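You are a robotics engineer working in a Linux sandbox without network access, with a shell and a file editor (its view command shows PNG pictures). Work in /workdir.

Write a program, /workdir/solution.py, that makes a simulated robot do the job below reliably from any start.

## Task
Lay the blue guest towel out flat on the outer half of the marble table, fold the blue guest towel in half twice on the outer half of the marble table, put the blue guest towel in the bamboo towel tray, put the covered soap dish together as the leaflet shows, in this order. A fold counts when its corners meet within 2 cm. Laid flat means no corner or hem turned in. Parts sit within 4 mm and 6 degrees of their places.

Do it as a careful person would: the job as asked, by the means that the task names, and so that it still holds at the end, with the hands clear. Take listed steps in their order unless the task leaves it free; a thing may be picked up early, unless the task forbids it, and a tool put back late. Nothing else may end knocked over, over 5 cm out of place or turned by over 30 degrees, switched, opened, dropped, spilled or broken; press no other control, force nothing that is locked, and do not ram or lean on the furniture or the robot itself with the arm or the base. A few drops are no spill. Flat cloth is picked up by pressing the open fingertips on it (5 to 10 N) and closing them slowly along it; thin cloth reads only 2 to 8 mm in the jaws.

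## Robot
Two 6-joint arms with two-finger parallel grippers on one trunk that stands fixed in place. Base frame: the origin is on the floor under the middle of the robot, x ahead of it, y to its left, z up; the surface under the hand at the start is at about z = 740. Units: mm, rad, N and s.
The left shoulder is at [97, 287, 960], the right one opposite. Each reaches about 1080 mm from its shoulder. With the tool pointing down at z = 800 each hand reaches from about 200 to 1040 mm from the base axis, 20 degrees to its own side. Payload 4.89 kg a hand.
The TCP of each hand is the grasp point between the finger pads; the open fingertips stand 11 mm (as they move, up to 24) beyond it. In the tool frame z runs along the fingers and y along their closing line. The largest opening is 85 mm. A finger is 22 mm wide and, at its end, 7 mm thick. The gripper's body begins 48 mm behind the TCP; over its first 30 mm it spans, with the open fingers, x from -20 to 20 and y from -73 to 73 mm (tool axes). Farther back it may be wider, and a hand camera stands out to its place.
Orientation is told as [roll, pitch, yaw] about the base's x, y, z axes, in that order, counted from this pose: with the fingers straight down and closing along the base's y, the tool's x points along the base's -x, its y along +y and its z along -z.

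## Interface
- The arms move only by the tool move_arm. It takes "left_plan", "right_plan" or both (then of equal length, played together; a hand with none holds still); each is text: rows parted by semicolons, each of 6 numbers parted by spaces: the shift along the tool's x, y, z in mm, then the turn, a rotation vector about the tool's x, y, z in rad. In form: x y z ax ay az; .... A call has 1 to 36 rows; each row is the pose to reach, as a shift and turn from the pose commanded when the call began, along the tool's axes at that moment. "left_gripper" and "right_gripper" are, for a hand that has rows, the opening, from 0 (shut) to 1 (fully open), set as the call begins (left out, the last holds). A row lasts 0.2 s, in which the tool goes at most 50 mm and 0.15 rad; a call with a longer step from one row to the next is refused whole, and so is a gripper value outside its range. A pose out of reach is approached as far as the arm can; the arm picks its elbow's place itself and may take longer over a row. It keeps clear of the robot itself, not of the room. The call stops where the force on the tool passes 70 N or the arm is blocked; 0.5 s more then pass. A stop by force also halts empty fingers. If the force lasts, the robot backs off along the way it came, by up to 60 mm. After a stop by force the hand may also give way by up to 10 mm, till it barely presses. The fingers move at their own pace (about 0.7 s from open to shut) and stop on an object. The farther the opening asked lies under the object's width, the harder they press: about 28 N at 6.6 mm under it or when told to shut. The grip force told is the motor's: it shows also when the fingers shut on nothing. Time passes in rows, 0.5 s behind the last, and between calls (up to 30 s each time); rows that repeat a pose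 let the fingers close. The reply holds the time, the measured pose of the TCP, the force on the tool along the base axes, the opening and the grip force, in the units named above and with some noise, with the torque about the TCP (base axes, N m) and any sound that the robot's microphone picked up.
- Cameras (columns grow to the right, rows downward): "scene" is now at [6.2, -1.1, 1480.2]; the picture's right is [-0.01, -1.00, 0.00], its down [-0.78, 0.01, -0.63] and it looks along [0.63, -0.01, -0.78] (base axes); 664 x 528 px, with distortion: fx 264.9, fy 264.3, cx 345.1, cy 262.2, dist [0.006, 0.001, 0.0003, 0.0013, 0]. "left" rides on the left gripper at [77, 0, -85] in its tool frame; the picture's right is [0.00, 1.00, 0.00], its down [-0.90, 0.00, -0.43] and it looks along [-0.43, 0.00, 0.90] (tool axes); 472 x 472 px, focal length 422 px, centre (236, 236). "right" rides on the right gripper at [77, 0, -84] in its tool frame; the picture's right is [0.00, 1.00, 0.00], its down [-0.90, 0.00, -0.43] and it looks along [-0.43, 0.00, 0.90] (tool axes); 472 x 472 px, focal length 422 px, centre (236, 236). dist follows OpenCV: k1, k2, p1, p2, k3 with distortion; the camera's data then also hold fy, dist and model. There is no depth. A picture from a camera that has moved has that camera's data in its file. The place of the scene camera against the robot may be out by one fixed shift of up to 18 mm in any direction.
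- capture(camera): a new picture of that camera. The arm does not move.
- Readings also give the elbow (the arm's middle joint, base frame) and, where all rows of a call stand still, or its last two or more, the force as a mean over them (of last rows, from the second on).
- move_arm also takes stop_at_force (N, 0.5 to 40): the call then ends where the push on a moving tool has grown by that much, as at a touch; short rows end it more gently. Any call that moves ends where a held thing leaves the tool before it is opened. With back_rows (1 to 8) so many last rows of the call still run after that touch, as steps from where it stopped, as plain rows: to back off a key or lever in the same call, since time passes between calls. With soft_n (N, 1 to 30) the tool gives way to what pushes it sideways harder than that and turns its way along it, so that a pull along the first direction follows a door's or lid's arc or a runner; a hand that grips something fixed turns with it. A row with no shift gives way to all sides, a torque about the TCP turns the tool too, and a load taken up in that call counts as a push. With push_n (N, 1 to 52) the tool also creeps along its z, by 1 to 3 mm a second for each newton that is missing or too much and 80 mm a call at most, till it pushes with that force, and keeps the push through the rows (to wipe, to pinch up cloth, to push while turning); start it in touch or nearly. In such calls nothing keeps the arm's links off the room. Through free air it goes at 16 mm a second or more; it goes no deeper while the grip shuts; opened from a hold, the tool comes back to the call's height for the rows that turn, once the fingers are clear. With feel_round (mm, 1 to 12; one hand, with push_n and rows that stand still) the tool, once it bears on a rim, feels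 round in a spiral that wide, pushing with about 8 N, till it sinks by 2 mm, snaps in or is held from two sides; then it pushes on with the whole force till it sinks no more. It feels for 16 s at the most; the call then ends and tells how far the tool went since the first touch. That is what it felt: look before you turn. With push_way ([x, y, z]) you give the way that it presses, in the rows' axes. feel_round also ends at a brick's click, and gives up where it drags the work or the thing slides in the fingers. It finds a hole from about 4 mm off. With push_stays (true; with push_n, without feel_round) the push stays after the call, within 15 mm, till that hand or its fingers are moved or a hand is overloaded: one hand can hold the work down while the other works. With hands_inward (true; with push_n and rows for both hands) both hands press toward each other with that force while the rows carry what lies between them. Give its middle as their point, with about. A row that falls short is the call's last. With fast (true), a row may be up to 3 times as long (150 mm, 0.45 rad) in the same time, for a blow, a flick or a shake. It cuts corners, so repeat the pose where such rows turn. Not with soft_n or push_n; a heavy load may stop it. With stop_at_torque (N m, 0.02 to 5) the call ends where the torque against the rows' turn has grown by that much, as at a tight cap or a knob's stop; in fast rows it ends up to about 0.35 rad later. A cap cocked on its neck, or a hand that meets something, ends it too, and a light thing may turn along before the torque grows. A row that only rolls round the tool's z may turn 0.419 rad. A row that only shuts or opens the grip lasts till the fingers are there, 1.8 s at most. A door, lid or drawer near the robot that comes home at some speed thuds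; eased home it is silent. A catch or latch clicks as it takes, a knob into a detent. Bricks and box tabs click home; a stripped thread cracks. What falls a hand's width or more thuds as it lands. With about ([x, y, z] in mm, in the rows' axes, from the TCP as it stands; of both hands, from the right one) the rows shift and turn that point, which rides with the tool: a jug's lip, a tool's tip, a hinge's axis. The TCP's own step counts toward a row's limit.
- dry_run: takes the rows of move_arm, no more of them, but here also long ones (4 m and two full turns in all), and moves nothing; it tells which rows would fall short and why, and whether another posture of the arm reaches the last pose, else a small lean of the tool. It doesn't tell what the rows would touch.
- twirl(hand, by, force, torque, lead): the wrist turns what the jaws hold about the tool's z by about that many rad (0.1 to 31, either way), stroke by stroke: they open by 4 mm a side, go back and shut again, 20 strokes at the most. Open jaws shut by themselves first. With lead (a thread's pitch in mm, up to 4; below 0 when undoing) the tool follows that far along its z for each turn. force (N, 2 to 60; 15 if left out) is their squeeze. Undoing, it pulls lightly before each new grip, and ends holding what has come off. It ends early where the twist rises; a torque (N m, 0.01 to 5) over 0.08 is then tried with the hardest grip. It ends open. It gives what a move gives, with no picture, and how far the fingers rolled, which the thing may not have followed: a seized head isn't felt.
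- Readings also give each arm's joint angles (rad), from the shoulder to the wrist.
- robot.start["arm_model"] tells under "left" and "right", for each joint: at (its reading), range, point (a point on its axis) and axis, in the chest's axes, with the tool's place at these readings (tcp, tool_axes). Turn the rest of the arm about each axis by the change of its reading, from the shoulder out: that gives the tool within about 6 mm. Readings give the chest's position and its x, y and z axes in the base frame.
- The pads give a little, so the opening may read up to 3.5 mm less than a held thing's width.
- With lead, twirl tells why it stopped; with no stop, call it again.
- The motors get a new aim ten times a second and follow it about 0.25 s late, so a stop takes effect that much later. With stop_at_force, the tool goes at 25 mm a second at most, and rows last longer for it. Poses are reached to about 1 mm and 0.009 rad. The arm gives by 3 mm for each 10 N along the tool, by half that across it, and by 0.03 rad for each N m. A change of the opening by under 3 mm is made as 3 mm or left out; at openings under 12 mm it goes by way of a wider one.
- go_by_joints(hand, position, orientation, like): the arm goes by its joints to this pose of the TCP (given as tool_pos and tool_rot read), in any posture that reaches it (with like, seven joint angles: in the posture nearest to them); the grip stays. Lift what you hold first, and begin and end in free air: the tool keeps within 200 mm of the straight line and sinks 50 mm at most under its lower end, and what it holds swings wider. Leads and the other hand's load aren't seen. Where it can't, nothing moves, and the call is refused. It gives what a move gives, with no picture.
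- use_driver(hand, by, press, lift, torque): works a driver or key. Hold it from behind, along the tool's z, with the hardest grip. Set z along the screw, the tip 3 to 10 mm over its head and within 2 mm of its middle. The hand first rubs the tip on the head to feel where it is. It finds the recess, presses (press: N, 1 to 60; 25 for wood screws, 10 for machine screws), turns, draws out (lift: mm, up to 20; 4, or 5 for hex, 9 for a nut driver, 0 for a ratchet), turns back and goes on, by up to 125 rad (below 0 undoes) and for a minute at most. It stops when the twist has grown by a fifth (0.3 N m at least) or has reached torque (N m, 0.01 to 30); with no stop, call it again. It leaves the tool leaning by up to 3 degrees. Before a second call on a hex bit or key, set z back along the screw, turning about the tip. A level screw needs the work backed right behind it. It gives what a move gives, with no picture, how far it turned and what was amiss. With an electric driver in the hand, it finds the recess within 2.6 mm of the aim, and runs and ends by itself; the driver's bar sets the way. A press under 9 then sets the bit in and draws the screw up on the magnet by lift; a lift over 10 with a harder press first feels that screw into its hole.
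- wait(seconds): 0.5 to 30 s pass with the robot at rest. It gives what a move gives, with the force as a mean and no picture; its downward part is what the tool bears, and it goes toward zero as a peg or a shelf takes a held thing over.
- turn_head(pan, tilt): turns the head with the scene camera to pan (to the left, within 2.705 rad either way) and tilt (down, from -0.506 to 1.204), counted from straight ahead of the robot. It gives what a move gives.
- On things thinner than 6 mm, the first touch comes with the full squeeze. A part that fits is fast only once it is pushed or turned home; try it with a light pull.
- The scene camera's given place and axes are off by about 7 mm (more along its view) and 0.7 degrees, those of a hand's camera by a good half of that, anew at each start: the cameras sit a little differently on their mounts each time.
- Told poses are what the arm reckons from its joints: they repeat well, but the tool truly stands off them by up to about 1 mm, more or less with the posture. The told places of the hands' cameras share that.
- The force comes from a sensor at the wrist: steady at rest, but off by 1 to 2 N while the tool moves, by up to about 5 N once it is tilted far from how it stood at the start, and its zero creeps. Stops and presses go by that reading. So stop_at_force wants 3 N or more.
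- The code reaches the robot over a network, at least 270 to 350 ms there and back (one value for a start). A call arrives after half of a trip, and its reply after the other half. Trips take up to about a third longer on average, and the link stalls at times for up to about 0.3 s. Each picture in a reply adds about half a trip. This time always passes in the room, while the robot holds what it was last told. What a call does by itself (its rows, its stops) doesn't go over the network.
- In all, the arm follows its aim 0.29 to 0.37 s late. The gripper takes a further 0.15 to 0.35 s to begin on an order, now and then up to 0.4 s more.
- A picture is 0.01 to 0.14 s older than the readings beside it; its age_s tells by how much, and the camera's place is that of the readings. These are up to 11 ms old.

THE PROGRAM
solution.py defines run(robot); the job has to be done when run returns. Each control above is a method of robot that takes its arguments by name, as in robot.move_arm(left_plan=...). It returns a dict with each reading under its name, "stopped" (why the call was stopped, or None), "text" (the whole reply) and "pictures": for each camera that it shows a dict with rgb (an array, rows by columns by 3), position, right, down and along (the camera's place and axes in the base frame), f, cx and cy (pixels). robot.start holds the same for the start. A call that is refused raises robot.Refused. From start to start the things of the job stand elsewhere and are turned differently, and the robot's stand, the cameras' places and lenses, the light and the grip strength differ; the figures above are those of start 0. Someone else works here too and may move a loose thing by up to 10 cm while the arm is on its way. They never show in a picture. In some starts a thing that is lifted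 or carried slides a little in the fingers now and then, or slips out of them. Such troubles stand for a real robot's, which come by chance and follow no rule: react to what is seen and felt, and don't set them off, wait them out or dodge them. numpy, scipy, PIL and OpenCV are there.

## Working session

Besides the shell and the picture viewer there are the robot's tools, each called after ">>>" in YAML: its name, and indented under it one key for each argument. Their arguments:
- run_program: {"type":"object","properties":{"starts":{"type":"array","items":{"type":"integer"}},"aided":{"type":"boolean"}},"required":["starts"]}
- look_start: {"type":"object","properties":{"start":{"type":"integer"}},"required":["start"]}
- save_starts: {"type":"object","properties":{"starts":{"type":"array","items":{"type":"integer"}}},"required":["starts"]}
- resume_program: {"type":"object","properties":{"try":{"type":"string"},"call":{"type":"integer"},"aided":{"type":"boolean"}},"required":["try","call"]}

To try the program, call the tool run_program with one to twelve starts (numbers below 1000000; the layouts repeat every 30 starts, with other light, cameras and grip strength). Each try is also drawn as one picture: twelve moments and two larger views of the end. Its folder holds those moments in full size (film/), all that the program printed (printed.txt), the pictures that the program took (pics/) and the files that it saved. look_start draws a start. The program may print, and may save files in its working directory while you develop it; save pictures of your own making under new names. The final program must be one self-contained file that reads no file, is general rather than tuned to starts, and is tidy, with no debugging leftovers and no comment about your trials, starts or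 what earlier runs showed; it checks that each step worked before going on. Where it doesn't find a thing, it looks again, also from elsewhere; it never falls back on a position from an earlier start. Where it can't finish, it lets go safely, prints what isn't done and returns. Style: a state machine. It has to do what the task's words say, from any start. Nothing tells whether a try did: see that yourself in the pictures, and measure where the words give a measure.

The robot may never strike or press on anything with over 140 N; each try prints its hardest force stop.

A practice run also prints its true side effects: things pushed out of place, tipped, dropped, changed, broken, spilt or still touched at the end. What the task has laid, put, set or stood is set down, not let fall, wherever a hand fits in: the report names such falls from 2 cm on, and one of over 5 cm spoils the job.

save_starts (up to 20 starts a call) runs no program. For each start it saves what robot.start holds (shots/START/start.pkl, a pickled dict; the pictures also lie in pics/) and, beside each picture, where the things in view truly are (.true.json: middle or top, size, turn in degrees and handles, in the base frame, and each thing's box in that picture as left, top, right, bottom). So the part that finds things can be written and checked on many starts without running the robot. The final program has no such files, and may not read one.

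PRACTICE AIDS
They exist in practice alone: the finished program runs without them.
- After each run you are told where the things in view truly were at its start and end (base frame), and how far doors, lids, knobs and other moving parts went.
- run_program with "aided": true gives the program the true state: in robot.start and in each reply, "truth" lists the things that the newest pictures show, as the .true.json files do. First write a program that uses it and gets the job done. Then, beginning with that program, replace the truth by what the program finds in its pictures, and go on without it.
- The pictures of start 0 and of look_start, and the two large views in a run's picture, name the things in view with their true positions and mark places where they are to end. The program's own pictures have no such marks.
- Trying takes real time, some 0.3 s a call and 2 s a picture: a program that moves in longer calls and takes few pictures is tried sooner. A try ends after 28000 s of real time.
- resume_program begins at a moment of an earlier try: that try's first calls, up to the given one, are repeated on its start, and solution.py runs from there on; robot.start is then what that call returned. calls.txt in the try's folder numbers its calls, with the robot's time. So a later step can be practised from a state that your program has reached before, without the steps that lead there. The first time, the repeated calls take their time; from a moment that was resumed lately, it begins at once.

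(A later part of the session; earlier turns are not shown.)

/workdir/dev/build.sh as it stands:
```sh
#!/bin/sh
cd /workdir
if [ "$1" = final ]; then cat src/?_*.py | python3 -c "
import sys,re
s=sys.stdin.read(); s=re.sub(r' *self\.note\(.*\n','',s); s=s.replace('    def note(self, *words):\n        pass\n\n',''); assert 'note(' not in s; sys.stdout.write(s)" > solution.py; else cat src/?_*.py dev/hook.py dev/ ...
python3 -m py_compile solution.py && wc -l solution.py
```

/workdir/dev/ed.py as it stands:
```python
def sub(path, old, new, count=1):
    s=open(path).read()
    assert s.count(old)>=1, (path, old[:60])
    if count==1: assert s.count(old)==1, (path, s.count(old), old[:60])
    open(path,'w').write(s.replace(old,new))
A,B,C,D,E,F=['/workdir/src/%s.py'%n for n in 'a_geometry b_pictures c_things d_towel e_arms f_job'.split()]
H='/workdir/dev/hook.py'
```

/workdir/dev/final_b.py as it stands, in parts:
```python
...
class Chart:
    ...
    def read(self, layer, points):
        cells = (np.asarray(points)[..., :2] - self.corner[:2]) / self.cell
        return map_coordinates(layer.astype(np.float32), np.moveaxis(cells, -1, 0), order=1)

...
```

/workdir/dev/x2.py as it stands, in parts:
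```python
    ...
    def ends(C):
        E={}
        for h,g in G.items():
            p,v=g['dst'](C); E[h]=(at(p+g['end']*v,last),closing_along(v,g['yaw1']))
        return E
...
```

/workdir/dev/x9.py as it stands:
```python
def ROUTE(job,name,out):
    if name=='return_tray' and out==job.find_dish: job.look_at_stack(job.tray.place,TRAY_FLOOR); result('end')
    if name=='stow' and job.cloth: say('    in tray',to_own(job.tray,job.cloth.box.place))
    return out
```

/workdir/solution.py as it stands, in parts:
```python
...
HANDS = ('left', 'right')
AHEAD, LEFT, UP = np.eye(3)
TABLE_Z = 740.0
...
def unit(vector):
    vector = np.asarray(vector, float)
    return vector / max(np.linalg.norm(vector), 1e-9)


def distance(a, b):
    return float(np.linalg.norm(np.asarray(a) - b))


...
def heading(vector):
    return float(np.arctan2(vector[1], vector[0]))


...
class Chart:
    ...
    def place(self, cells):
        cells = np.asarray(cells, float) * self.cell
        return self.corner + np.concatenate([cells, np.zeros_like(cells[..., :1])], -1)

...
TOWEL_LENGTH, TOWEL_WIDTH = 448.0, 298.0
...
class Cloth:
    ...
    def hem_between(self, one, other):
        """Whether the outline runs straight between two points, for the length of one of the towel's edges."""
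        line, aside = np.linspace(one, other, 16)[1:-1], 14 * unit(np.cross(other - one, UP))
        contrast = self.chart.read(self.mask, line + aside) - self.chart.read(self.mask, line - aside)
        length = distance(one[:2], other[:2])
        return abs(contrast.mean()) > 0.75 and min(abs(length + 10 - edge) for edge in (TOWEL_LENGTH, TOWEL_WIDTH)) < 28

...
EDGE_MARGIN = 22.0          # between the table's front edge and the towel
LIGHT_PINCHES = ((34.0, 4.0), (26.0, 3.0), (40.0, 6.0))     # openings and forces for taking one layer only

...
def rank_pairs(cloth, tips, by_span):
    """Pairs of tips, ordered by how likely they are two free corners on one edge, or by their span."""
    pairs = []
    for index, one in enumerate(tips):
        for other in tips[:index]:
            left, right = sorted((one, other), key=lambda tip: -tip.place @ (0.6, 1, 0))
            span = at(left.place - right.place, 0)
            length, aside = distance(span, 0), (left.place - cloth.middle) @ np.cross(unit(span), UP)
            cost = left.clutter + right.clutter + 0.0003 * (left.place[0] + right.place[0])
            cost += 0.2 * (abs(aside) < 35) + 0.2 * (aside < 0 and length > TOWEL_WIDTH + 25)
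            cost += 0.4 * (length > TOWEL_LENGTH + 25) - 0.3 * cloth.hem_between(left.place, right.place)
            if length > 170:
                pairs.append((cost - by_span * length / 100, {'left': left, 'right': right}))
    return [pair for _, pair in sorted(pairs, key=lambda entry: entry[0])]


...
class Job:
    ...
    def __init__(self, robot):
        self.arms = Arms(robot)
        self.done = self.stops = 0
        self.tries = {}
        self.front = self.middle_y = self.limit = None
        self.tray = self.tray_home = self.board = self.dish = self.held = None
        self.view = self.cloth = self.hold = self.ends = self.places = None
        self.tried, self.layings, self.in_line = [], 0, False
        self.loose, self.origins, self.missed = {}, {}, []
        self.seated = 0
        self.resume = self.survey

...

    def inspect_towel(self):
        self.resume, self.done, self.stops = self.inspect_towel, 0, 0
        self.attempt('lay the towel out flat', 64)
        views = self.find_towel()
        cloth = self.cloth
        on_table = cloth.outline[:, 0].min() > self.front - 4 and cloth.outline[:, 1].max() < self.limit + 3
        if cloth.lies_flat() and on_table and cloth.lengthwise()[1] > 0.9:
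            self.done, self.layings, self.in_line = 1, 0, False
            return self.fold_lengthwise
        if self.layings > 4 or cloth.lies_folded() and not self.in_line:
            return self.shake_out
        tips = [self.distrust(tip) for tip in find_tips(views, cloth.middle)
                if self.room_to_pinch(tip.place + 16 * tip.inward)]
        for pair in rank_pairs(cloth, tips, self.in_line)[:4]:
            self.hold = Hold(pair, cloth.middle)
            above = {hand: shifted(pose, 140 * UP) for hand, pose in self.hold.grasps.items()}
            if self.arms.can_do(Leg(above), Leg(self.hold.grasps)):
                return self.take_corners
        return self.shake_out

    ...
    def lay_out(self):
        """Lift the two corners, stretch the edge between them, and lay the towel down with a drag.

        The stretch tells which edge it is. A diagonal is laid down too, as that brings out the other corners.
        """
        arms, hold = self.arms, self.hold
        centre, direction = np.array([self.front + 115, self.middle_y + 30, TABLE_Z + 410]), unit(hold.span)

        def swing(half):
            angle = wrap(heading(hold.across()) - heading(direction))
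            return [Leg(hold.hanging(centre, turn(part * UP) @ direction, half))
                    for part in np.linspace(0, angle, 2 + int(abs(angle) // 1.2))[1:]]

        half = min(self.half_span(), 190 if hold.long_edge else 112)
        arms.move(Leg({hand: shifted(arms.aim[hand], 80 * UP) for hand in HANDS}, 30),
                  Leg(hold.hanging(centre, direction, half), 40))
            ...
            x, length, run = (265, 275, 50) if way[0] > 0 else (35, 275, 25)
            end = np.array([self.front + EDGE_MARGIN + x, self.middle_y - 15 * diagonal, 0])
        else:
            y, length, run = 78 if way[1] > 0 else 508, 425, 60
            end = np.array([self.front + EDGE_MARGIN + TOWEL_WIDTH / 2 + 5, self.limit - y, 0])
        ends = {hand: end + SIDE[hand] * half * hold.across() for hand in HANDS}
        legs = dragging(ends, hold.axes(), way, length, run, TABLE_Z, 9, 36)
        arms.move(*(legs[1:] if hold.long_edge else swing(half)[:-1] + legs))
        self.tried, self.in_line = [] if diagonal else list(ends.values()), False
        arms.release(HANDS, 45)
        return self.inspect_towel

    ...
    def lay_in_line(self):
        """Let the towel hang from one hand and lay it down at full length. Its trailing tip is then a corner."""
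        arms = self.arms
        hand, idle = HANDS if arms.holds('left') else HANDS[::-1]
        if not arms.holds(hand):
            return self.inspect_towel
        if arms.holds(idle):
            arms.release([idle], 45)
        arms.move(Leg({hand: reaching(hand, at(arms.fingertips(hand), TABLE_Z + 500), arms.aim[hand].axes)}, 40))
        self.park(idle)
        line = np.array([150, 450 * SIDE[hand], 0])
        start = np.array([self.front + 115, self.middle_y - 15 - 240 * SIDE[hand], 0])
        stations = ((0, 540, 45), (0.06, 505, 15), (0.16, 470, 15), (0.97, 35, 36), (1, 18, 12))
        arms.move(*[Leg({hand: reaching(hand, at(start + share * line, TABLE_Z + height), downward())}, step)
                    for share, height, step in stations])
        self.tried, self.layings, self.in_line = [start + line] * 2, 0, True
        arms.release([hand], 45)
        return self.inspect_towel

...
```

View /tmp/w.png

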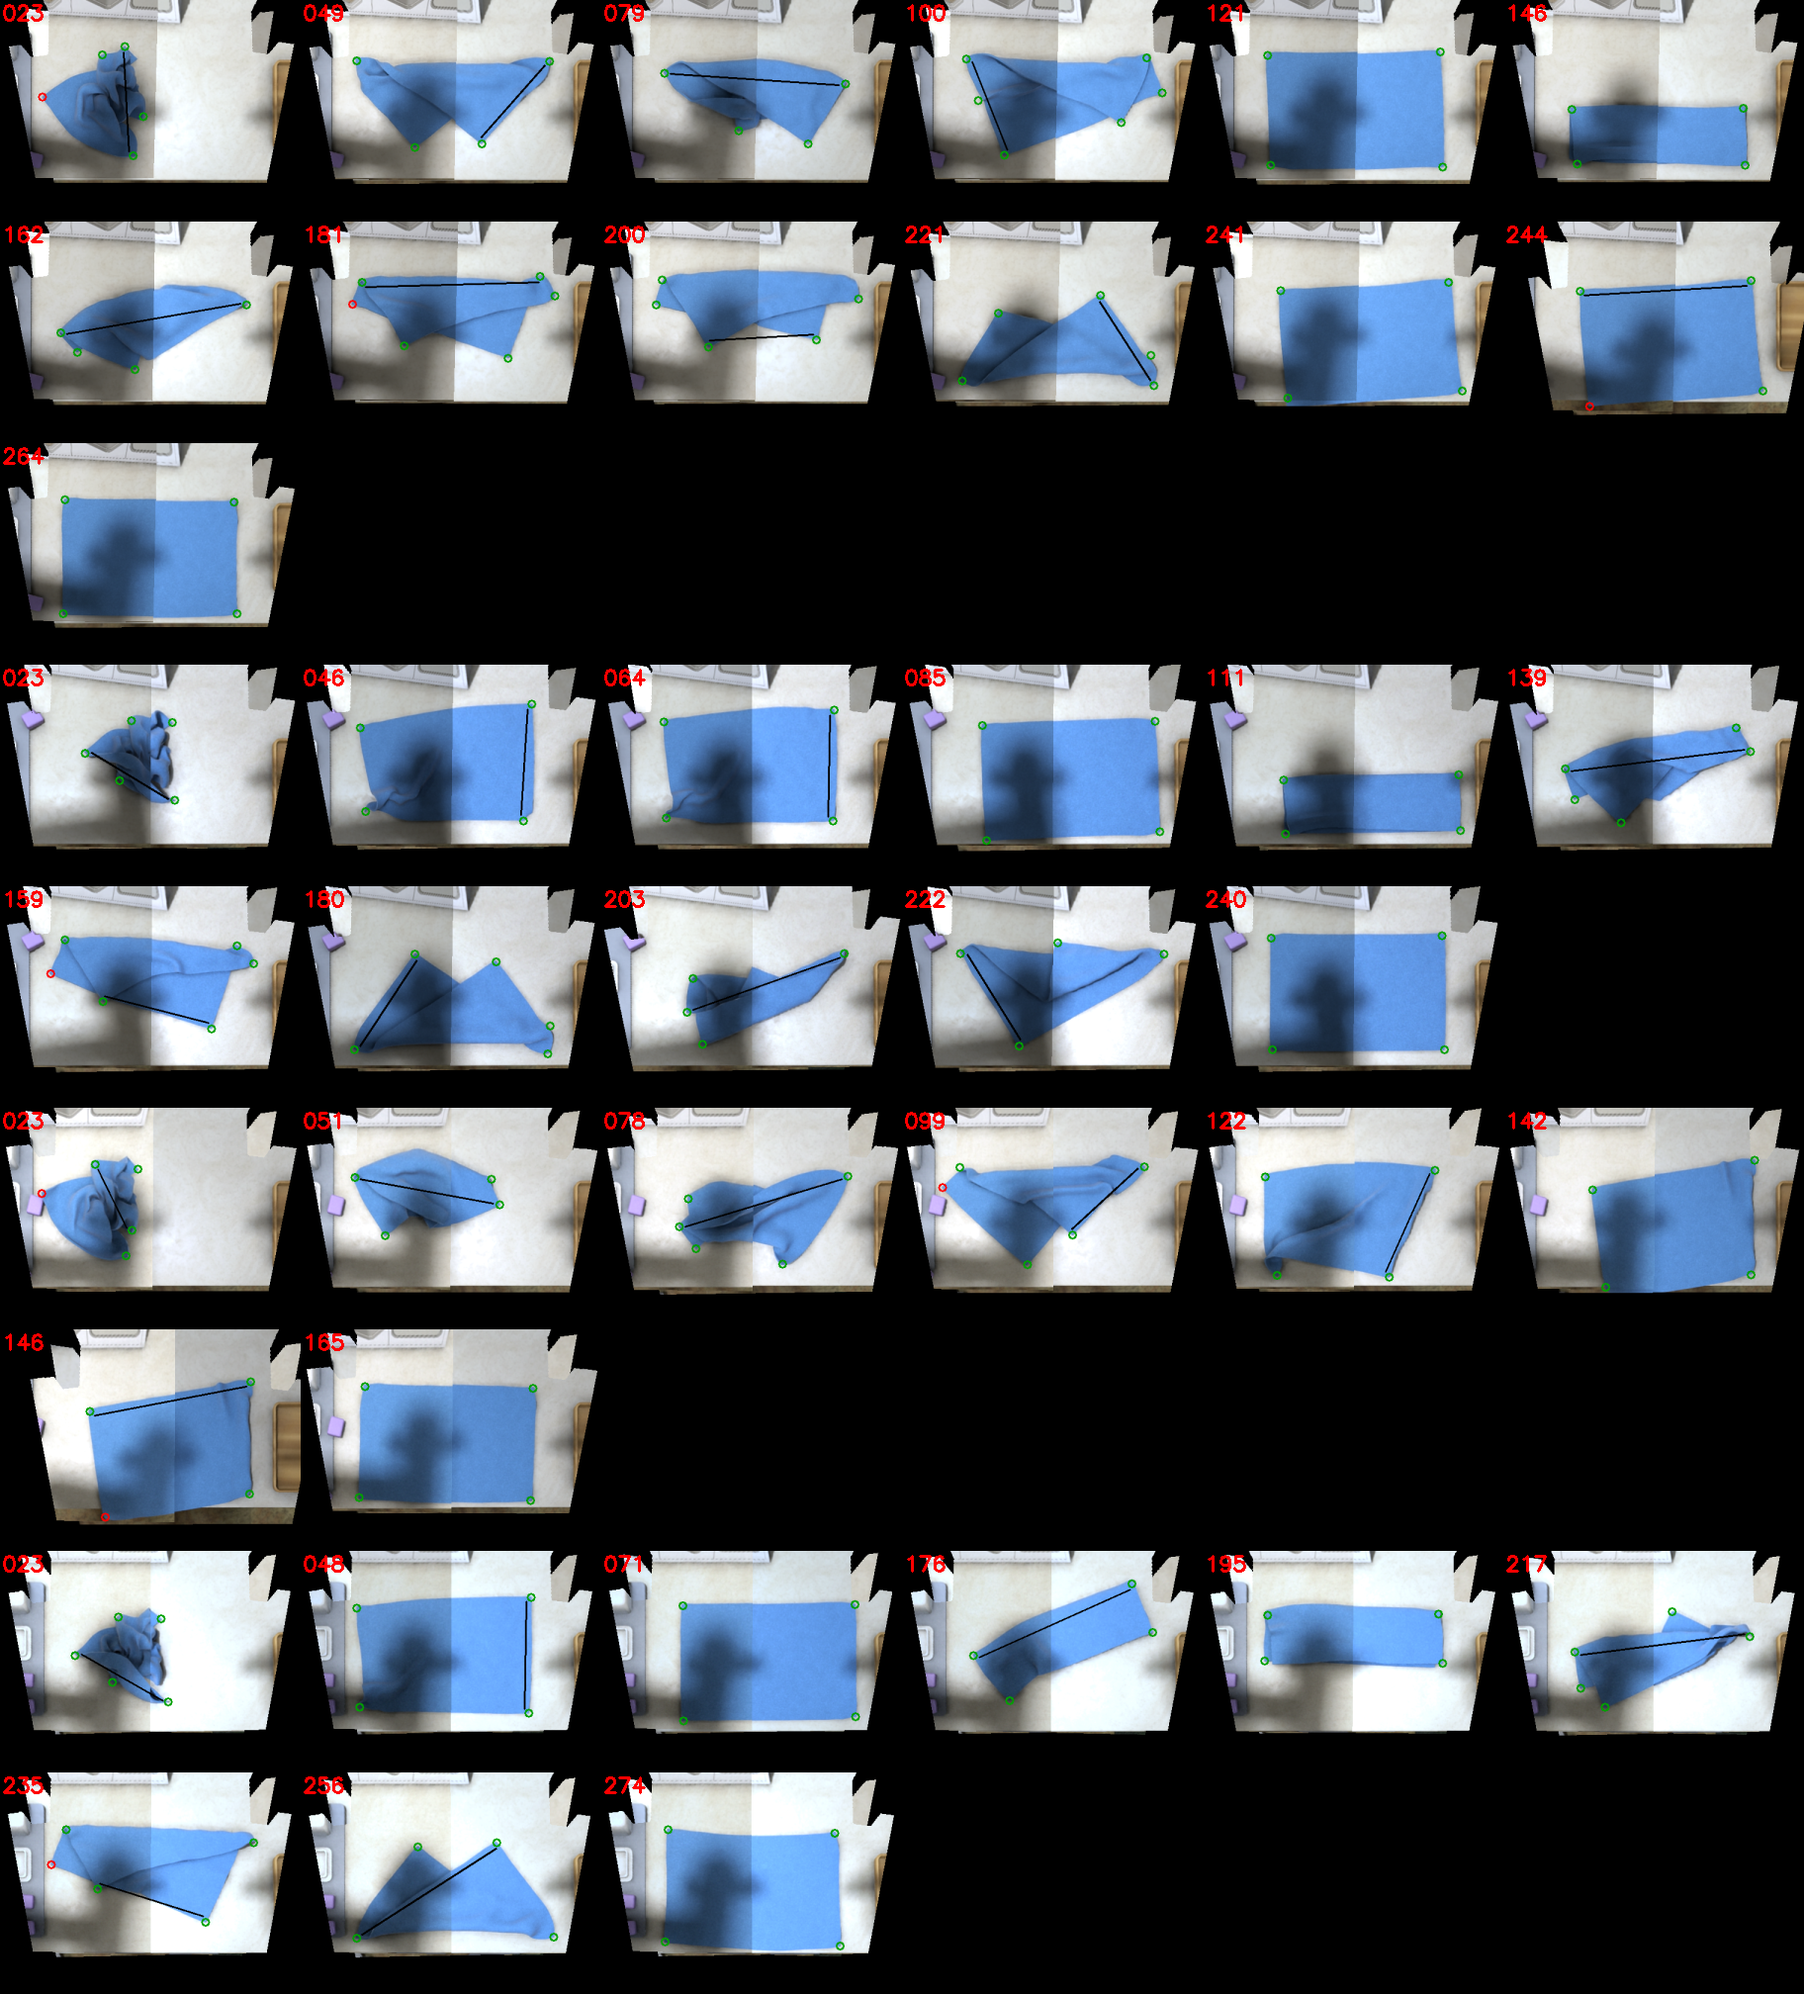

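```bash
cd /workdir; cat > /tmp/e.py <<'EOF'
import sys,re
sys.path.insert(0,'/workdir/dev')
from ed import *
sub(F, '''            cost += 0.4 * (length > TOWEL_LENGTH + 25) - 0.3 * cloth.hem_between(left.place, right.place)
''', '''            cost += 0.4 * (length > TOWEL_LENGTH + 25) - 0.3 * cloth.hem_between(left.place, right.place)
            cost += 0.45 * (length < TOWEL_WIDTH + 25 and heading(span) > WIDEST_SWING)
''')
sub(F, '''LIGHT_PINCHES = (''', '''WIDEST_SWING = 2.3          # of a held edge that the wrists can follow without twisting the cloth
LIGHT_PINCHES = (''')
sub(F, '''        self.tried, self.layings, self.in_line = [], 0, False
''', '''        self.tried, self.layings, self.in_line, self.crease = [], 0, False, None
''')
sub(F, '''        for pair in rank_pairs(cloth, tips, self.in_line)[:4]:
''', '''        for pair in sorted(rank_pairs(cloth, tips, self.in_line), key=self.spans_crease)[:4]:
''')
sub(F, '''    def inspect_towel(self):
''', '''    def spans_crease(self, pair):
        """Whether two tips are the ends of a diagonal just laid down. Laying it again would change nothing."""
        return bool(self.crease) and all(distance(pair[hand].place[:2], self.crease[hand][:2]) < 70 for hand in HANDS)

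    def inspect_towel(self):
''')
sub(F, '''        self.tried, self.in_line = [] if diagonal else list(ends.values()), False
''', '''        self.tried, self.crease = ([], ends) if diagonal else (list(ends.values()), None)
        self.in_line = False
''')
sub(F, '''        self.tried, self.layings, self.in_line = [start + line] * 2, 0, True
''', '''        self.tried, self.layings, self.in_line, self.crease = [start + line] * 2, 0, True, None
''')
sub(F, '''        centre, direction = np.array([self.front + 115, self.middle_y + 30, TABLE_Z + 410]), unit(hold.span)
''', '''        centre = np.array([self.front + 115, self.middle_y + 30, TABLE_Z + 410])
        direction = unit(hold.span) if hold.span[1] > 0 else AHEAD      # the arms must not hang crossed
''')
EOF
python3 /tmp/e.py; sh dev/build.sh dev/x9.py; cd dev; (timeout 550 python3 mock2.py 0 > /tmp/m0.txt 2>&1 & timeout 550 python3 mock2.py 5 > /tmp/m1.txt 2>&1 & wait); tail -n 4 /tmp/m0.txt /tmp/m1.txt | cut -c1-200; cd ..; sh dev/build.sh final; awk 'length>120' solution.py; python3 dev/t31.py 033_start112 | grep -A3 "^049\|^079"; python3 dev/t31.py 033_start111 | grep -A3 "^180"; python3 dev/t31.py 030_start109 | grep -A3 "^070"; python3 dev/t31.py 033_start118 | grep -A3 "^099\|^078"
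```

```text
2043 solution.py
==> /tmp/m0.txt <==
sim time 316.4999999999999

==> /tmp/m1.txt <==
sim time 316.0999999999999
1927 solution.py
049  tips [ 698. -241.]0.26 [699. 246.]0.30 [490. -70.]0.30 [481. 100.]0.32
      [699. 246.] [481. 100.] len 263 head 34 hem False relyaw [-33, 46]
      [490. -70.] [ 698. -241.] len 269 head 141 hem True relyaw [130, -148]
      [481. 100.] [ 698. -241.] len 403 head 123 hem False relyaw [107, 31]
--
079  tips [ 641. -229.]0.29 [ 489. -135.]0.29 [669. 229.]0.31 [522.  41.]0.37
      [522.  41.] [ 489. -135.] len 179 head 79 hem False relyaw [89, 82]
      [522.  41.] [ 641. -229.] len 295 head 114 hem False relyaw [89, -172]
      [669. 229.] [522.  41.] len 239 head 52 hem False relyaw [-2, 31]
180  tips [663.  42.]0.31 [431. -89.]0.31 [683. 247.]0.33 [442. 400.]0.35 [502. -95.]0.39
      [663.  42.] [431. -89.] len 266 head 30 hem False relyaw [102, -86]
      [683. 247.] [431. -89.] len 420 head 53 hem False relyaw [-75, -86]
      [442. 400.] [663.  42.] len 420 head 122 hem False relyaw [16, 53]
070  tips [ 745. -206.]0.28 [700. 327.]0.29X [506. -45.]0.30 [632. 202.]0.47
      [632. 202.] [506. -45.] len 278 head 63 hem True relyaw [70, 74]
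      [506. -45.] [ 745. -206.] len 287 head 146 hem True relyaw [134, -174]
      [632. 202.] [ 745. -206.] len 423 head 105 hem False relyaw [70, 5]
078  tips [ 728. -181.]0.30 [506. -15.]0.35 [601. 246.]0.37 [545. 203.]0.37 [671. 223.]0.40
      [545. 203.] [506. -15.] len 222 head 80 hem False relyaw [90, 38]
      [601. 246.] [506. -15.] len 278 head 70 hem False relyaw [2, 38]
      [671. 223.] [506. -15.] len 289 head 55 hem False relyaw [-22, 38]
--
099  tips [ 753. -169.]0.28 [700. 340.]0.30X [505. 126.]0.32 [579.  11.]0.38 [751. 297.]0.38
      [751. 297.] [505. 126.] len 299 head 35 hem False relyaw [-69, 57]
      [751. 297.] [ 753. -169.] len 466 head 90 hem False relyaw [-69, 8]
      [505. 126.] [ 753. -169.] len 386 head 130 hem False relyaw [114, 8]
```

```bash
cd /workdir && cp solution.py dev/final_c.py && wc -l solution.py dev/final_b.py && diff dev/final_b.py solution.py; python3 -c "import ast;ast.parse(open('solution.py').read())"; ls
```

```text
  1927 solution.py
  1919 dev/final_b.py
  3846 total
1009a1010
> WIDEST_SWING = 2.3          # of a held edge that the wrists can follow without twisting the cloth
1078a1080
>             cost += 0.45 * (length < TOWEL_WIDTH + 25 and heading(span) > WIDEST_SWING)
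1127c1129
<         self.tried, self.layings, self.in_line = [], 0, False
---
>         self.tried, self.layings, self.in_line, self.crease = [], 0, False, None
1283a1286,1289
>     def spans_crease(self, pair):
>         """Whether two tips are the ends of a diagonal just laid down. Laying it again would change nothing."""
>         return bool(self.crease) and all(distance(pair[hand].place[:2], self.crease[hand][:2]) < 70 for hand in HANDS)
> 
1297c1303
<         for pair in rank_pairs(cloth, tips, self.in_line)[:4]:
---
>         for pair in sorted(rank_pairs(cloth, tips, self.in_line), key=self.spans_crease)[:4]:
1332c1338,1339
<         centre, direction = np.array([self.front + 115, self.middle_y + 30, TABLE_Z + 410]), unit(hold.span)
---
>         centre = np.array([self.front + 115, self.middle_y + 30, TABLE_Z + 410])
>         direction = unit(hold.span) if hold.span[1] > 0 else AHEAD      # the arms must not hang crossed
1362c1369,1370
<         self.tried, self.in_line = [] if diagonal else list(ends.values()), False
---
>         self.tried, self.crease = ([], ends) if diagonal else (list(ends.values()), None)
>         self.in_line = False
1406c1414
<         self.tried, self.layings, self.in_line = [start + line] * 2, 0, True
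---
>         self.tried, self.layings, self.in_line, self.crease = [start + line] * 2, 0, True, None
__pycache__
dev
pics
runs
shots
sim
solution.py
src
start0
```

>>> run_program:
  starts: [124,125,126,127,128,129,130,135,137,139,142,147]

```text
start 124: the program ran to its end; ended at 383 s after 194 calls; force stops 0; side effects: none; picture: runs/034_start124/film.png
truly, at the start (base frame, mm): blue guest towel middle [607.0, 2.0, 762.0], its own corners [[706.0, -71.0, 743.0], [595.0, -28.0, 743.0], [503.0, -64.0, 778.0], [642.0, 167.0, 746.0]], 29% lying open; outer half of the marble table top [613.0, 50.0, 740.0], turned 90.0 degrees; tray top [547.0, -306.0, 746.0], turned -89.0 degrees; bamboo drain grid middle [533.0, 346.0, 755.0], turned -91.0 degrees; lavender guest soap middle [427.0, 380.0, 757.0], turned 127.0 degrees; lavender guest soap middle [718.0, 331.0, 759.0], turned 85.0 degrees; china soap dish cover middle [759.0, 468.0, 787.0], turned 151.0 degrees; china soap dish middle [620.0, 405.0, 758.0], turned -90.0 degrees; soap board middle [608.0, 405.0, 744.0], turned -90.0 degrees; bamboo towel tray middle [547.0, -306.0, 754.0], turned -89.0 degrees
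truly, at the end (base frame, mm): blue guest towel middle [559.0, -314.0, 757.0], its own corners [[490.0, -428.0, 753.0], [489.0, -413.0, 749.0], [489.0, -414.0, 766.0], [492.0, -427.0, 759.0]], 27% lying open; outer half of the marble table top [613.0, 50.0, 740.0], turned 90.0 degrees; tray top [549.0, -306.0, 746.0], turned -89.0 degrees; china soap dish cover middle [628.0, 404.0, 795.0], turned 89.0 degrees; china soap dish middle [626.0, 406.0, 758.0], turned -91.0 degrees; soap board middle [608.0, 405.0, 744.0], turned -90.0 degrees; bamboo towel tray middle [549.0, -306.0, 754.0], turned -89.0 degrees; soap dish leaflet middle [939.0, 150.0, 873.0], turned -95.0 degrees

start 125: the program ran to its end; ended at 393 s after 205 calls; force stops 0; side effects: none; picture: runs/034_start125/film.png
truly, at the start (base frame, mm): blue guest towel middle [536.0, 144.0, 759.0], its own corners [[632.0, 55.0, 743.0], [519.0, 100.0, 743.0], [409.0, 86.0, 786.0], [563.0, 300.0, 747.0]], 32% lying open; outer half of the marble table top [563.0, 100.0, 740.0], turned 90.0 degrees; tray top [481.0, -254.0, 746.0], turned -88.0 degrees; bamboo drain grid middle [404.0, 487.0, 759.0], turned 55.0 degrees; lavender guest soap middle [463.0, 357.0, 758.0], turned -44.0 degrees; lavender guest soap middle [623.0, 350.0, 756.0], turned 175.0 degrees; china soap dish cover middle [738.0, 530.0, 784.0], turned 143.0 degrees; china soap dish middle [570.0, 455.0, 758.0], turned -90.0 degrees; soap board middle [558.0, 455.0, 744.0], turned -90.0 degrees; bamboo towel tray middle [481.0, -254.0, 754.0], turned -88.0 degrees; soap dish leaflet middle [881.0, 175.0, 873.0], turned -89.0 degrees
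truly, at the end (base frame, mm): blue guest towel middle [488.0, -257.0, 759.0], its own corners [[433.0, -377.0, 755.0], [433.0, -365.0, 749.0], [425.0, -361.0, 769.0], [429.0, -373.0, 759.0]], 26% lying open; outer half of the marble table top [563.0, 100.0, 740.0], turned 90.0 degrees; tray top [480.0, -253.0, 746.0], turned -88.0 degrees; china soap dish cover middle [571.0, 455.0, 795.0], turned 90.0 degrees; china soap dish middle [570.0, 455.0, 758.0], turned -90.0 degrees; soap board middle [558.0, 455.0, 744.0], turned -90.0 degrees; bamboo towel tray middle [480.0, -253.0, 754.0], turned -88.0 degrees; soap dish leaflet middle [881.0, 175.0, 873.0], turned -89.0 degrees
Interrupted: stopped in row 5 (left hand): the held thing left the tool; the commanded pose is now the measured one

start 126: the program ran to its end; ended at 374 s after 191 calls; force stops 0; side effects: none; picture: runs/034_start126/film.png
truly, at the start (base frame, mm): blue guest towel middle [628.0, 132.0, 761.0], its own corners [[727.0, 54.0, 743.0], [616.0, 92.0, 743.0], [497.0, 71.0, 779.0], [646.0, 296.0, 747.0]], 32% lying open; outer half of the marble table top [663.0, 100.0, 740.0], turned 90.0 degrees; tray top [580.0, -259.0, 746.0], turned -88.0 degrees; bamboo drain grid middle [515.0, 523.0, 755.0], turned -21.0 degrees; lavender guest soap middle [509.0, 373.0, 759.0], turned -68.0 degrees; lavender guest soap middle [578.0, 405.0, 759.0], turned -93.0 degrees; china soap dish cover middle [840.0, 537.0, 784.0], turned -75.0 degrees; bamboo towel tray middle [580.0, -259.0, 754.0], turned -88.0 degrees; china soap dish middle [670.0, 455.0, 758.0], turned -90.0 degrees; soap board middle [658.0, 455.0, 744.0], turned -90.0 degrees
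truly, at the end (base frame, mm): blue guest towel middle [594.0, -269.0, 761.0], its own corners [[534.0, -382.0, 754.0], [534.0, -378.0, 749.0], [529.0, -368.0, 767.0], [533.0, -381.0, 760.0]], 25% lying open; outer half of the marble table top [663.0, 100.0, 740.0], turned 90.0 degrees; tray top [583.0, -258.0, 746.0], turned -88.0 degrees; china soap dish cover middle [671.0, 456.0, 795.0], turned -90.0 degrees; china soap dish middle [670.0, 455.0, 758.0], turned -90.0 degrees; soap board middle [658.0, 455.0, 744.0], turned -90.0 degrees; bamboo towel tray middle [583.0, -258.0, 754.0], turned -88.0 degrees; soap dish leaflet middle [978.0, 203.0, 873.0], turned -90.0 degrees

start 127: the program ran to its end; ended at 362 s after 191 calls; force stops 0; side effects: none; picture: runs/034_start127/film.png
truly, at the start (base frame, mm): blue guest towel middle [593.0, 151.0, 761.0], its own corners [[701.0, 86.0, 743.0], [588.0, 108.0, 743.0], [473.0, 56.0, 747.0], [582.0, 313.0, 747.0]], 32% lying open; outer half of the marble table top [563.0, 150.0, 740.0], turned 90.0 degrees; tray top [481.0, -205.0, 746.0], turned -90.0 degrees; bamboo drain grid middle [459.0, 597.0, 755.0], turned 127.0 degrees; lavender guest soap middle [408.0, 439.0, 759.0], turned -19.0 degrees; lavender guest soap middle [478.0, 455.0, 759.0], turned -93.0 degrees; china soap dish cover middle [683.0, 505.0, 787.0], turned -90.0 degrees; china soap dish middle [570.0, 505.0, 758.0], turned -90.0 degrees; soap board middle [558.0, 505.0, 744.0], turned -90.0 degrees; bamboo towel tray middle [481.0, -205.0, 754.0], turned -90.0 degrees; soap dish leaflet middle [868.0, 221.0, 873.0], turned -84.0 degrees
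truly, at the end (base frame, mm): blue guest towel middle [494.0, -214.0, 761.0], its own corners [[428.0, -325.0, 754.0], [428.0, -315.0, 749.0], [421.0, -319.0, 767.0], [429.0, -324.0, 760.0]], 25% lying open; outer half of the marble table top [563.0, 150.0, 740.0], turned 90.0 degrees; tray top [482.0, -204.0, 746.0], turned -90.0 degrees; china soap dish cover middle [571.0, 506.0, 795.0], turned -90.0 degrees; china soap dish middle [570.0, 505.0, 758.0], turned -90.0 degrees; soap board middle [558.0, 505.0, 744.0], turned -90.0 degrees; bamboo towel tray middle [482.0, -204.0, 754.0], turned -90.0 degrees; soap dish leaflet middle [868.0, 221.0, 873.0], turned -84.0 degrees

start 128: the program ran to its end; ended at 448 s after 237 calls; force stops 0; side effects: none; picture: runs/034_start128/film.png
truly, at the start (base frame, mm): blue guest towel middle [642.0, 87.0, 758.0], its own corners [[737.0, -3.0, 743.0], [626.0, 43.0, 743.0], [477.0, 54.0, 764.0], [673.0, 255.0, 747.0]], 36% lying open; tray top [598.0, -330.0, 746.0], turned -90.0 degrees; bamboo drain grid middle [523.0, 496.0, 758.0], turned -164.0 degrees; lavender guest soap middle [530.0, 384.0, 759.0], turned -152.0 degrees; lavender guest soap middle [769.0, 312.0, 759.0], turned 31.0 degrees; china soap dish cover middle [808.0, 489.0, 786.0], turned 30.0 degrees; china soap dish middle [670.0, 405.0, 758.0], turned -90.0 degrees; soap board middle [658.0, 405.0, 744.0], turned -90.0 degrees; bamboo towel tray middle [598.0, -330.0, 754.0], turned -90.0 degrees
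truly, at the end (base frame, mm): blue guest towel middle [608.0, -337.0, 759.0], its own corners [[535.0, -445.0, 754.0], [534.0, -434.0, 749.0], [535.0, -436.0, 768.0], [535.0, -444.0, 760.0]], 27% lying open; outer half of the marble table top [663.0, 50.0, 740.0], turned 90.0 degrees; tray top [598.0, -329.0, 746.0], turned -90.0 degrees; china soap dish cover middle [669.0, 406.0, 795.0], turned 90.0 degrees; china soap dish middle [670.0, 405.0, 758.0], turned -90.0 degrees; soap board middle [658.0, 405.0, 744.0], turned -90.0 degrees; bamboo towel tray middle [598.0, -329.0, 754.0], turned -90.0 degrees; soap dish leaflet middle [982.0, 171.0, 873.0], turned -88.0 degrees

start 129: the program ran to its end; ended at 367 s after 190 calls; force stops 0; side effects: none; picture: runs/034_start129/film.png
truly, at the start (base frame, mm): blue guest towel middle [691.0, 61.0, 762.0], its own corners [[785.0, -17.0, 743.0], [676.0, 23.0, 742.0], [586.0, -12.0, 774.0], [717.0, 216.0, 747.0]], 28% lying open; outer half of the marble table top [663.0, 100.0, 740.0], turned 90.0 degrees; tray top [578.0, -280.0, 746.0], turned -90.0 degrees; bamboo drain grid middle [510.0, 515.0, 759.0], turned 135.0 degrees; lavender guest soap middle [477.0, 353.0, 756.0], turned -160.0 degrees; lavender guest soap middle [552.0, 362.0, 759.0], turned -107.0 degrees; china soap dish cover middle [798.0, 515.0, 787.0], turned 9.0 degrees; china soap dish middle [670.0, 455.0, 758.0], turned -90.0 degrees; soap board middle [658.0, 455.0, 744.0], turned -90.0 degrees; bamboo towel tray middle [578.0, -280.0, 754.0], turned -90.0 degrees
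truly, at the end (base frame, mm): blue guest towel middle [592.0, -284.0, 759.0], its own corners [[532.0, -402.0, 754.0], [531.0, -390.0, 749.0], [526.0, -386.0, 766.0], [528.0, -402.0, 759.0]], 26% lying open; outer half of the marble table top [663.0, 100.0, 740.0], turned 90.0 degrees; tray top [580.0, -278.0, 746.0], turned -90.0 degrees; china soap dish cover middle [670.0, 456.0, 795.0], turned 90.0 degrees; china soap dish middle [670.0, 455.0, 758.0], turned -90.0 degrees; soap board middle [658.0, 455.0, 744.0], turned -90.0 degrees; bamboo towel tray middle [580.0, -278.0, 754.0], turned -90.0 degrees

start 130: the program ran to its end; ended at 433 s after 238 calls; force stops 0; side effects: none; picture: runs/034_start130/film.png
truly, at the start (base frame, mm): blue guest towel middle [487.0, 90.0, 763.0], its own corners [[586.0, 13.0, 743.0], [470.0, 50.0, 743.0], [376.0, -4.0, 757.0], [494.0, 233.0, 768.0]], 24% lying open; outer half of the marble table top [513.0, 50.0, 740.0], turned 90.0 degrees; tray top [438.0, -337.0, 746.0], turned -88.0 degrees; bamboo drain grid middle [399.0, 442.0, 759.0], turned 164.0 degrees; lavender guest soap middle [362.0, 355.0, 759.0], turned -86.0 degrees; lavender guest soap middle [428.0, 355.0, 759.0], turned -93.0 degrees; china soap dish cover middle [633.0, 405.0, 787.0], turned -90.0 degrees; china soap dish middle [520.0, 405.0, 758.0], turned -90.0 degrees; soap board middle [508.0, 405.0, 744.0], turned -90.0 degrees; soap dish leaflet middle [824.0, 206.0, 873.0], turned -90.0 degrees
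truly, at the end (base frame, mm): blue guest towel middle [452.0, -346.0, 758.0], its own corners [[390.0, -459.0, 758.0], [387.0, -458.0, 749.0], [381.0, -441.0, 770.0], [387.0, -458.0, 765.0]], 27% lying open; outer half of the marble table top [513.0, 50.0, 740.0], turned 90.0 degrees; tray top [440.0, -336.0, 746.0], turned -89.0 degrees; china soap dish cover middle [521.0, 405.0, 795.0], turned -90.0 degrees; china soap dish middle [520.0, 405.0, 758.0], turned -90.0 degrees; soap board middle [508.0, 405.0, 744.0], turned -90.0 degrees; bamboo towel tray middle [440.0, -336.0, 754.0], turned -89.0 degrees; soap dish leaflet middle [824.0, 206.0, 873.0], turned -90.0 degrees

start 135: the program ran to its end; ended at 489 s after 247 calls; force stops 0; side effects: none; picture: runs/034_start135/film.png
truly, at the start (base frame, mm): blue guest towel middle [738.0, 155.0, 761.0], its own corners [[813.0, 54.0, 743.0], [713.0, 122.0, 742.0], [593.0, 129.0, 760.0], [805.0, 306.0, 747.0]], 32% lying open; outer half of the marble table top [713.0, 150.0, 740.0], turned 90.0 degrees; tray top [651.0, -162.0, 746.0], turned -90.0 degrees; bamboo drain grid middle [544.0, 601.0, 755.0], turned -103.0 degrees; lavender guest soap middle [547.0, 482.0, 759.0], turned -162.0 degrees; lavender guest soap middle [631.0, 573.0, 759.0], turned -137.0 degrees; china soap dish cover middle [842.0, 571.0, 787.0], turned -96.0 degrees; bamboo towel tray middle [651.0, -162.0, 754.0], turned -90.0 degrees; soap board middle [708.0, 505.0, 744.0], turned -90.0 degrees; china soap dish middle [720.0, 505.0, 758.0], turned -90.0 degrees
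truly, at the end (base frame, mm): blue guest towel middle [663.0, -180.0, 762.0], its own corners [[598.0, -288.0, 754.0], [601.0, -278.0, 749.0], [590.0, -272.0, 767.0], [593.0, -282.0, 757.0]], 24% lying open; outer half of the marble table top [713.0, 150.0, 740.0], turned 90.0 degrees; tray top [654.0, -166.0, 746.0], turned -91.0 degrees; china soap dish cover middle [724.0, 506.0, 795.0], turned -90.0 degrees; china soap dish middle [724.0, 505.0, 758.0], turned -90.0 degrees; soap board middle [708.0, 505.0, 744.0], turned -90.0 degrees; bamboo towel tray middle [654.0, -166.0, 754.0], turned -91.0 degrees

start 137: the program ran to its end; ended at 377 s after 192 calls; force stops 0; side effects: none; picture: runs/034_start137/film.png
truly, at the start (base frame, mm): blue guest towel middle [702.0, 62.0, 760.0], its own corners [[811.0, 1.0, 743.0], [696.0, 18.0, 743.0], [586.0, -19.0, 785.0], [688.0, 226.0, 747.0]], 33% lying open; outer half of the marble table top [663.0, 50.0, 740.0], turned 90.0 degrees; tray top [591.0, -339.0, 746.0], turned -94.0 degrees; bamboo drain grid middle [539.0, 496.0, 755.0], turned 63.0 degrees; lavender guest soap middle [520.0, 385.0, 759.0], turned -108.0 degrees; lavender guest soap middle [487.0, 301.0, 757.0], turned -125.0 degrees; china soap dish cover middle [834.0, 490.0, 785.0], turned -127.0 degrees; china soap dish middle [670.0, 405.0, 758.0], turned -90.0 degrees; soap board middle [658.0, 405.0, 744.0], turned -90.0 degrees; bamboo towel tray middle [591.0, -339.0, 754.0], turned -94.0 degrees
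truly, at the end (base frame, mm): blue guest towel middle [603.0, -349.0, 757.0], its own corners [[523.0, -453.0, 755.0], [523.0, -438.0, 749.0], [518.0, -437.0, 768.0], [518.0, -452.0, 761.0]], 27% lying open; outer half of the marble table top [663.0, 50.0, 740.0], turned 90.0 degrees; tray top [591.0, -337.0, 746.0], turned -94.0 degrees; china soap dish cover middle [670.0, 406.0, 795.0], turned -90.0 degrees; china soap dish middle [670.0, 405.0, 758.0], turned -90.0 degrees; soap board middle [658.0, 405.0, 744.0], turned -90.0 degrees; bamboo towel tray middle [591.0, -337.0, 754.0], turned -94.0 degrees; soap dish leaflet middle [965.0, 95.0, 873.0], turned -97.0 degrees

start 139: the program ran to its end; ended at 353 s after 191 calls; force stops 0; side effects: none; picture: runs/034_start139/film.png
truly, at the start (base frame, mm): blue guest towel middle [695.0, 121.0, 759.0], its own corners [[786.0, 23.0, 743.0], [675.0, 80.0, 743.0], [536.0, 94.0, 760.0], [753.0, 277.0, 746.0]], 34% lying open; outer half of the marble table top [663.0, 100.0, 740.0], turned 90.0 degrees; tray top [585.0, -181.0, 746.0], turned -93.0 degrees; bamboo drain grid middle [538.0, 555.0, 755.0], turned -85.0 degrees; lavender guest soap middle [498.0, 413.0, 759.0], turned 51.0 degrees; lavender guest soap middle [562.0, 349.0, 757.0], turned 77.0 degrees; china soap dish cover middle [776.0, 484.0, 787.0], turned -85.0 degrees; china soap dish middle [670.0, 455.0, 758.0], turned -90.0 degrees; soap board middle [658.0, 455.0, 744.0], turned -90.0 degrees; bamboo towel tray middle [585.0, -181.0, 754.0], turned -93.0 degrees
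truly, at the end (base frame, mm): blue guest towel middle [599.0, -194.0, 761.0], its own corners [[524.0, -294.0, 754.0], [531.0, -288.0, 749.0], [521.0, -285.0, 768.0], [525.0, -297.0, 760.0]], 26% lying open; outer half of the marble table top [663.0, 100.0, 740.0], turned 90.0 degrees; tray top [588.0, -182.0, 746.0], turned -93.0 degrees; china soap dish cover middle [671.0, 456.0, 795.0], turned -90.0 degrees; china soap dish middle [670.0, 455.0, 758.0], turned -90.0 degrees; soap board middle [658.0, 455.0, 744.0], turned -90.0 degrees; soap dish leaflet middle [982.0, 241.0, 873.0], turned -92.0 degrees; bamboo towel tray middle [588.0, -182.0, 754.0], turned -93.0 degrees

start 142: the program ran to its end; ended at 955 s after 472 calls; force stops 2, the hardest at 98 N; side effects: none; picture: runs/034_start142/film.png
truly, at the start (base frame, mm): blue guest towel middle [599.0, 114.0, 761.0], its own corners [[703.0, 41.0, 743.0], [589.0, 70.0, 742.0], [458.0, 51.0, 774.0], [606.0, 282.0, 748.0]], 33% lying open; outer half of the marble table top [613.0, 50.0, 740.0], turned 90.0 degrees; tray top [586.0, -225.0, 746.0], turned -90.0 degrees; bamboo drain grid middle [441.0, 459.0, 759.0], turned 86.0 degrees; lavender guest soap middle [448.0, 302.0, 757.0], turned 74.0 degrees; lavender guest soap middle [528.0, 355.0, 759.0], turned -93.0 degrees; china soap dish cover middle [733.0, 405.0, 787.0], turned -90.0 degrees; china soap dish middle [620.0, 405.0, 758.0], turned -90.0 degrees; soap board middle [608.0, 405.0, 744.0], turned -90.0 degrees; bamboo towel tray middle [586.0, -225.0, 754.0], turned -90.0 degrees
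truly, at the end (base frame, mm): blue guest towel middle [594.0, -236.0, 760.0], its own corners [[529.0, -333.0, 749.0], [537.0, -346.0, 751.0], [532.0, -348.0, 756.0], [533.0, -347.0, 762.0]], 24% lying open; outer half of the marble table top [613.0, 50.0, 740.0], turned 90.0 degrees; tray top [586.0, -226.0, 746.0], turned -90.0 degrees; china soap dish cover middle [618.0, 405.0, 795.0], turned -90.0 degrees; china soap dish middle [617.0, 404.0, 758.0], turned -90.0 degrees; soap board middle [608.0, 405.0, 744.0], turned -90.0 degrees; soap dish leaflet middle [905.0, 136.0, 873.0], turned -93.0 degrees; bamboo towel tray middle [586.0, -226.0, 754.0], turned -90.0 degrees
Interrupted: the left hand fell short
Interrupted: stopped in row 3 (left hand): the force on the tool passed its limit at 98 N (the readings are from after the stop); the commanded pose is now the measured one
Interrupted: stopped in row 4 (left hand): the force on the tool passed its limit at 82 N (the readings are from after the stop); the commanded pose is now the measured one
Interrupted: stopped in row 12 (right hand): the held thing left the tool; the commanded pose is now the measured one

start 147: the program ran to its end; ended at 369 s after 190 calls; force stops 0; side effects: none; picture: runs/034_start147/film.png
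truly, at the start (base frame, mm): blue guest towel middle [580.0, 203.0, 760.0], its own corners [[689.0, 134.0, 743.0], [571.0, 159.0, 743.0], [449.0, 123.0, 760.0], [593.0, 360.0, 746.0]], 32% lying open; outer half of the marble table top [563.0, 150.0, 740.0], turned 90.0 degrees; tray top [513.0, -123.0, 746.0], turned -89.0 degrees; bamboo drain grid middle [445.0, 553.0, 759.0], turned -2.0 degrees; lavender guest soap middle [412.0, 455.0, 759.0], turned -86.0 degrees; lavender guest soap middle [478.0, 455.0, 759.0], turned -93.0 degrees; china soap dish cover middle [683.0, 505.0, 787.0], turned -90.0 degrees; bamboo towel tray middle [513.0, -123.0, 754.0], turned -89.0 degrees; china soap dish middle [570.0, 505.0, 758.0], turned -90.0 degrees; soap board middle [558.0, 505.0, 744.0], turned -90.0 degrees; soap dish leaflet middle [846.0, 204.0, 873.0], turned -88.0 degrees
truly, at the end (base frame, mm): blue guest towel middle [525.0, -130.0, 760.0], its own corners [[466.0, -247.0, 754.0], [467.0, -238.0, 749.0], [466.0, -234.0, 767.0], [466.0, -245.0, 760.0]], 25% lying open; outer half of the marble table top [563.0, 150.0, 740.0], turned 90.0 degrees; tray top [515.0, -123.0, 746.0], turned -89.0 degrees; china soap dish cover middle [571.0, 505.0, 795.0], turned -90.0 degrees; china soap dish middle [570.0, 505.0, 758.0], turned -90.0 degrees; soap board middle [558.0, 505.0, 744.0], turned -90.0 degrees; bamboo towel tray middle [515.0, -123.0, 754.0], turned -89.0 degrees; soap dish leaflet middle [846.0, 204.0, 873.0], turned -88.0 degrees
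```

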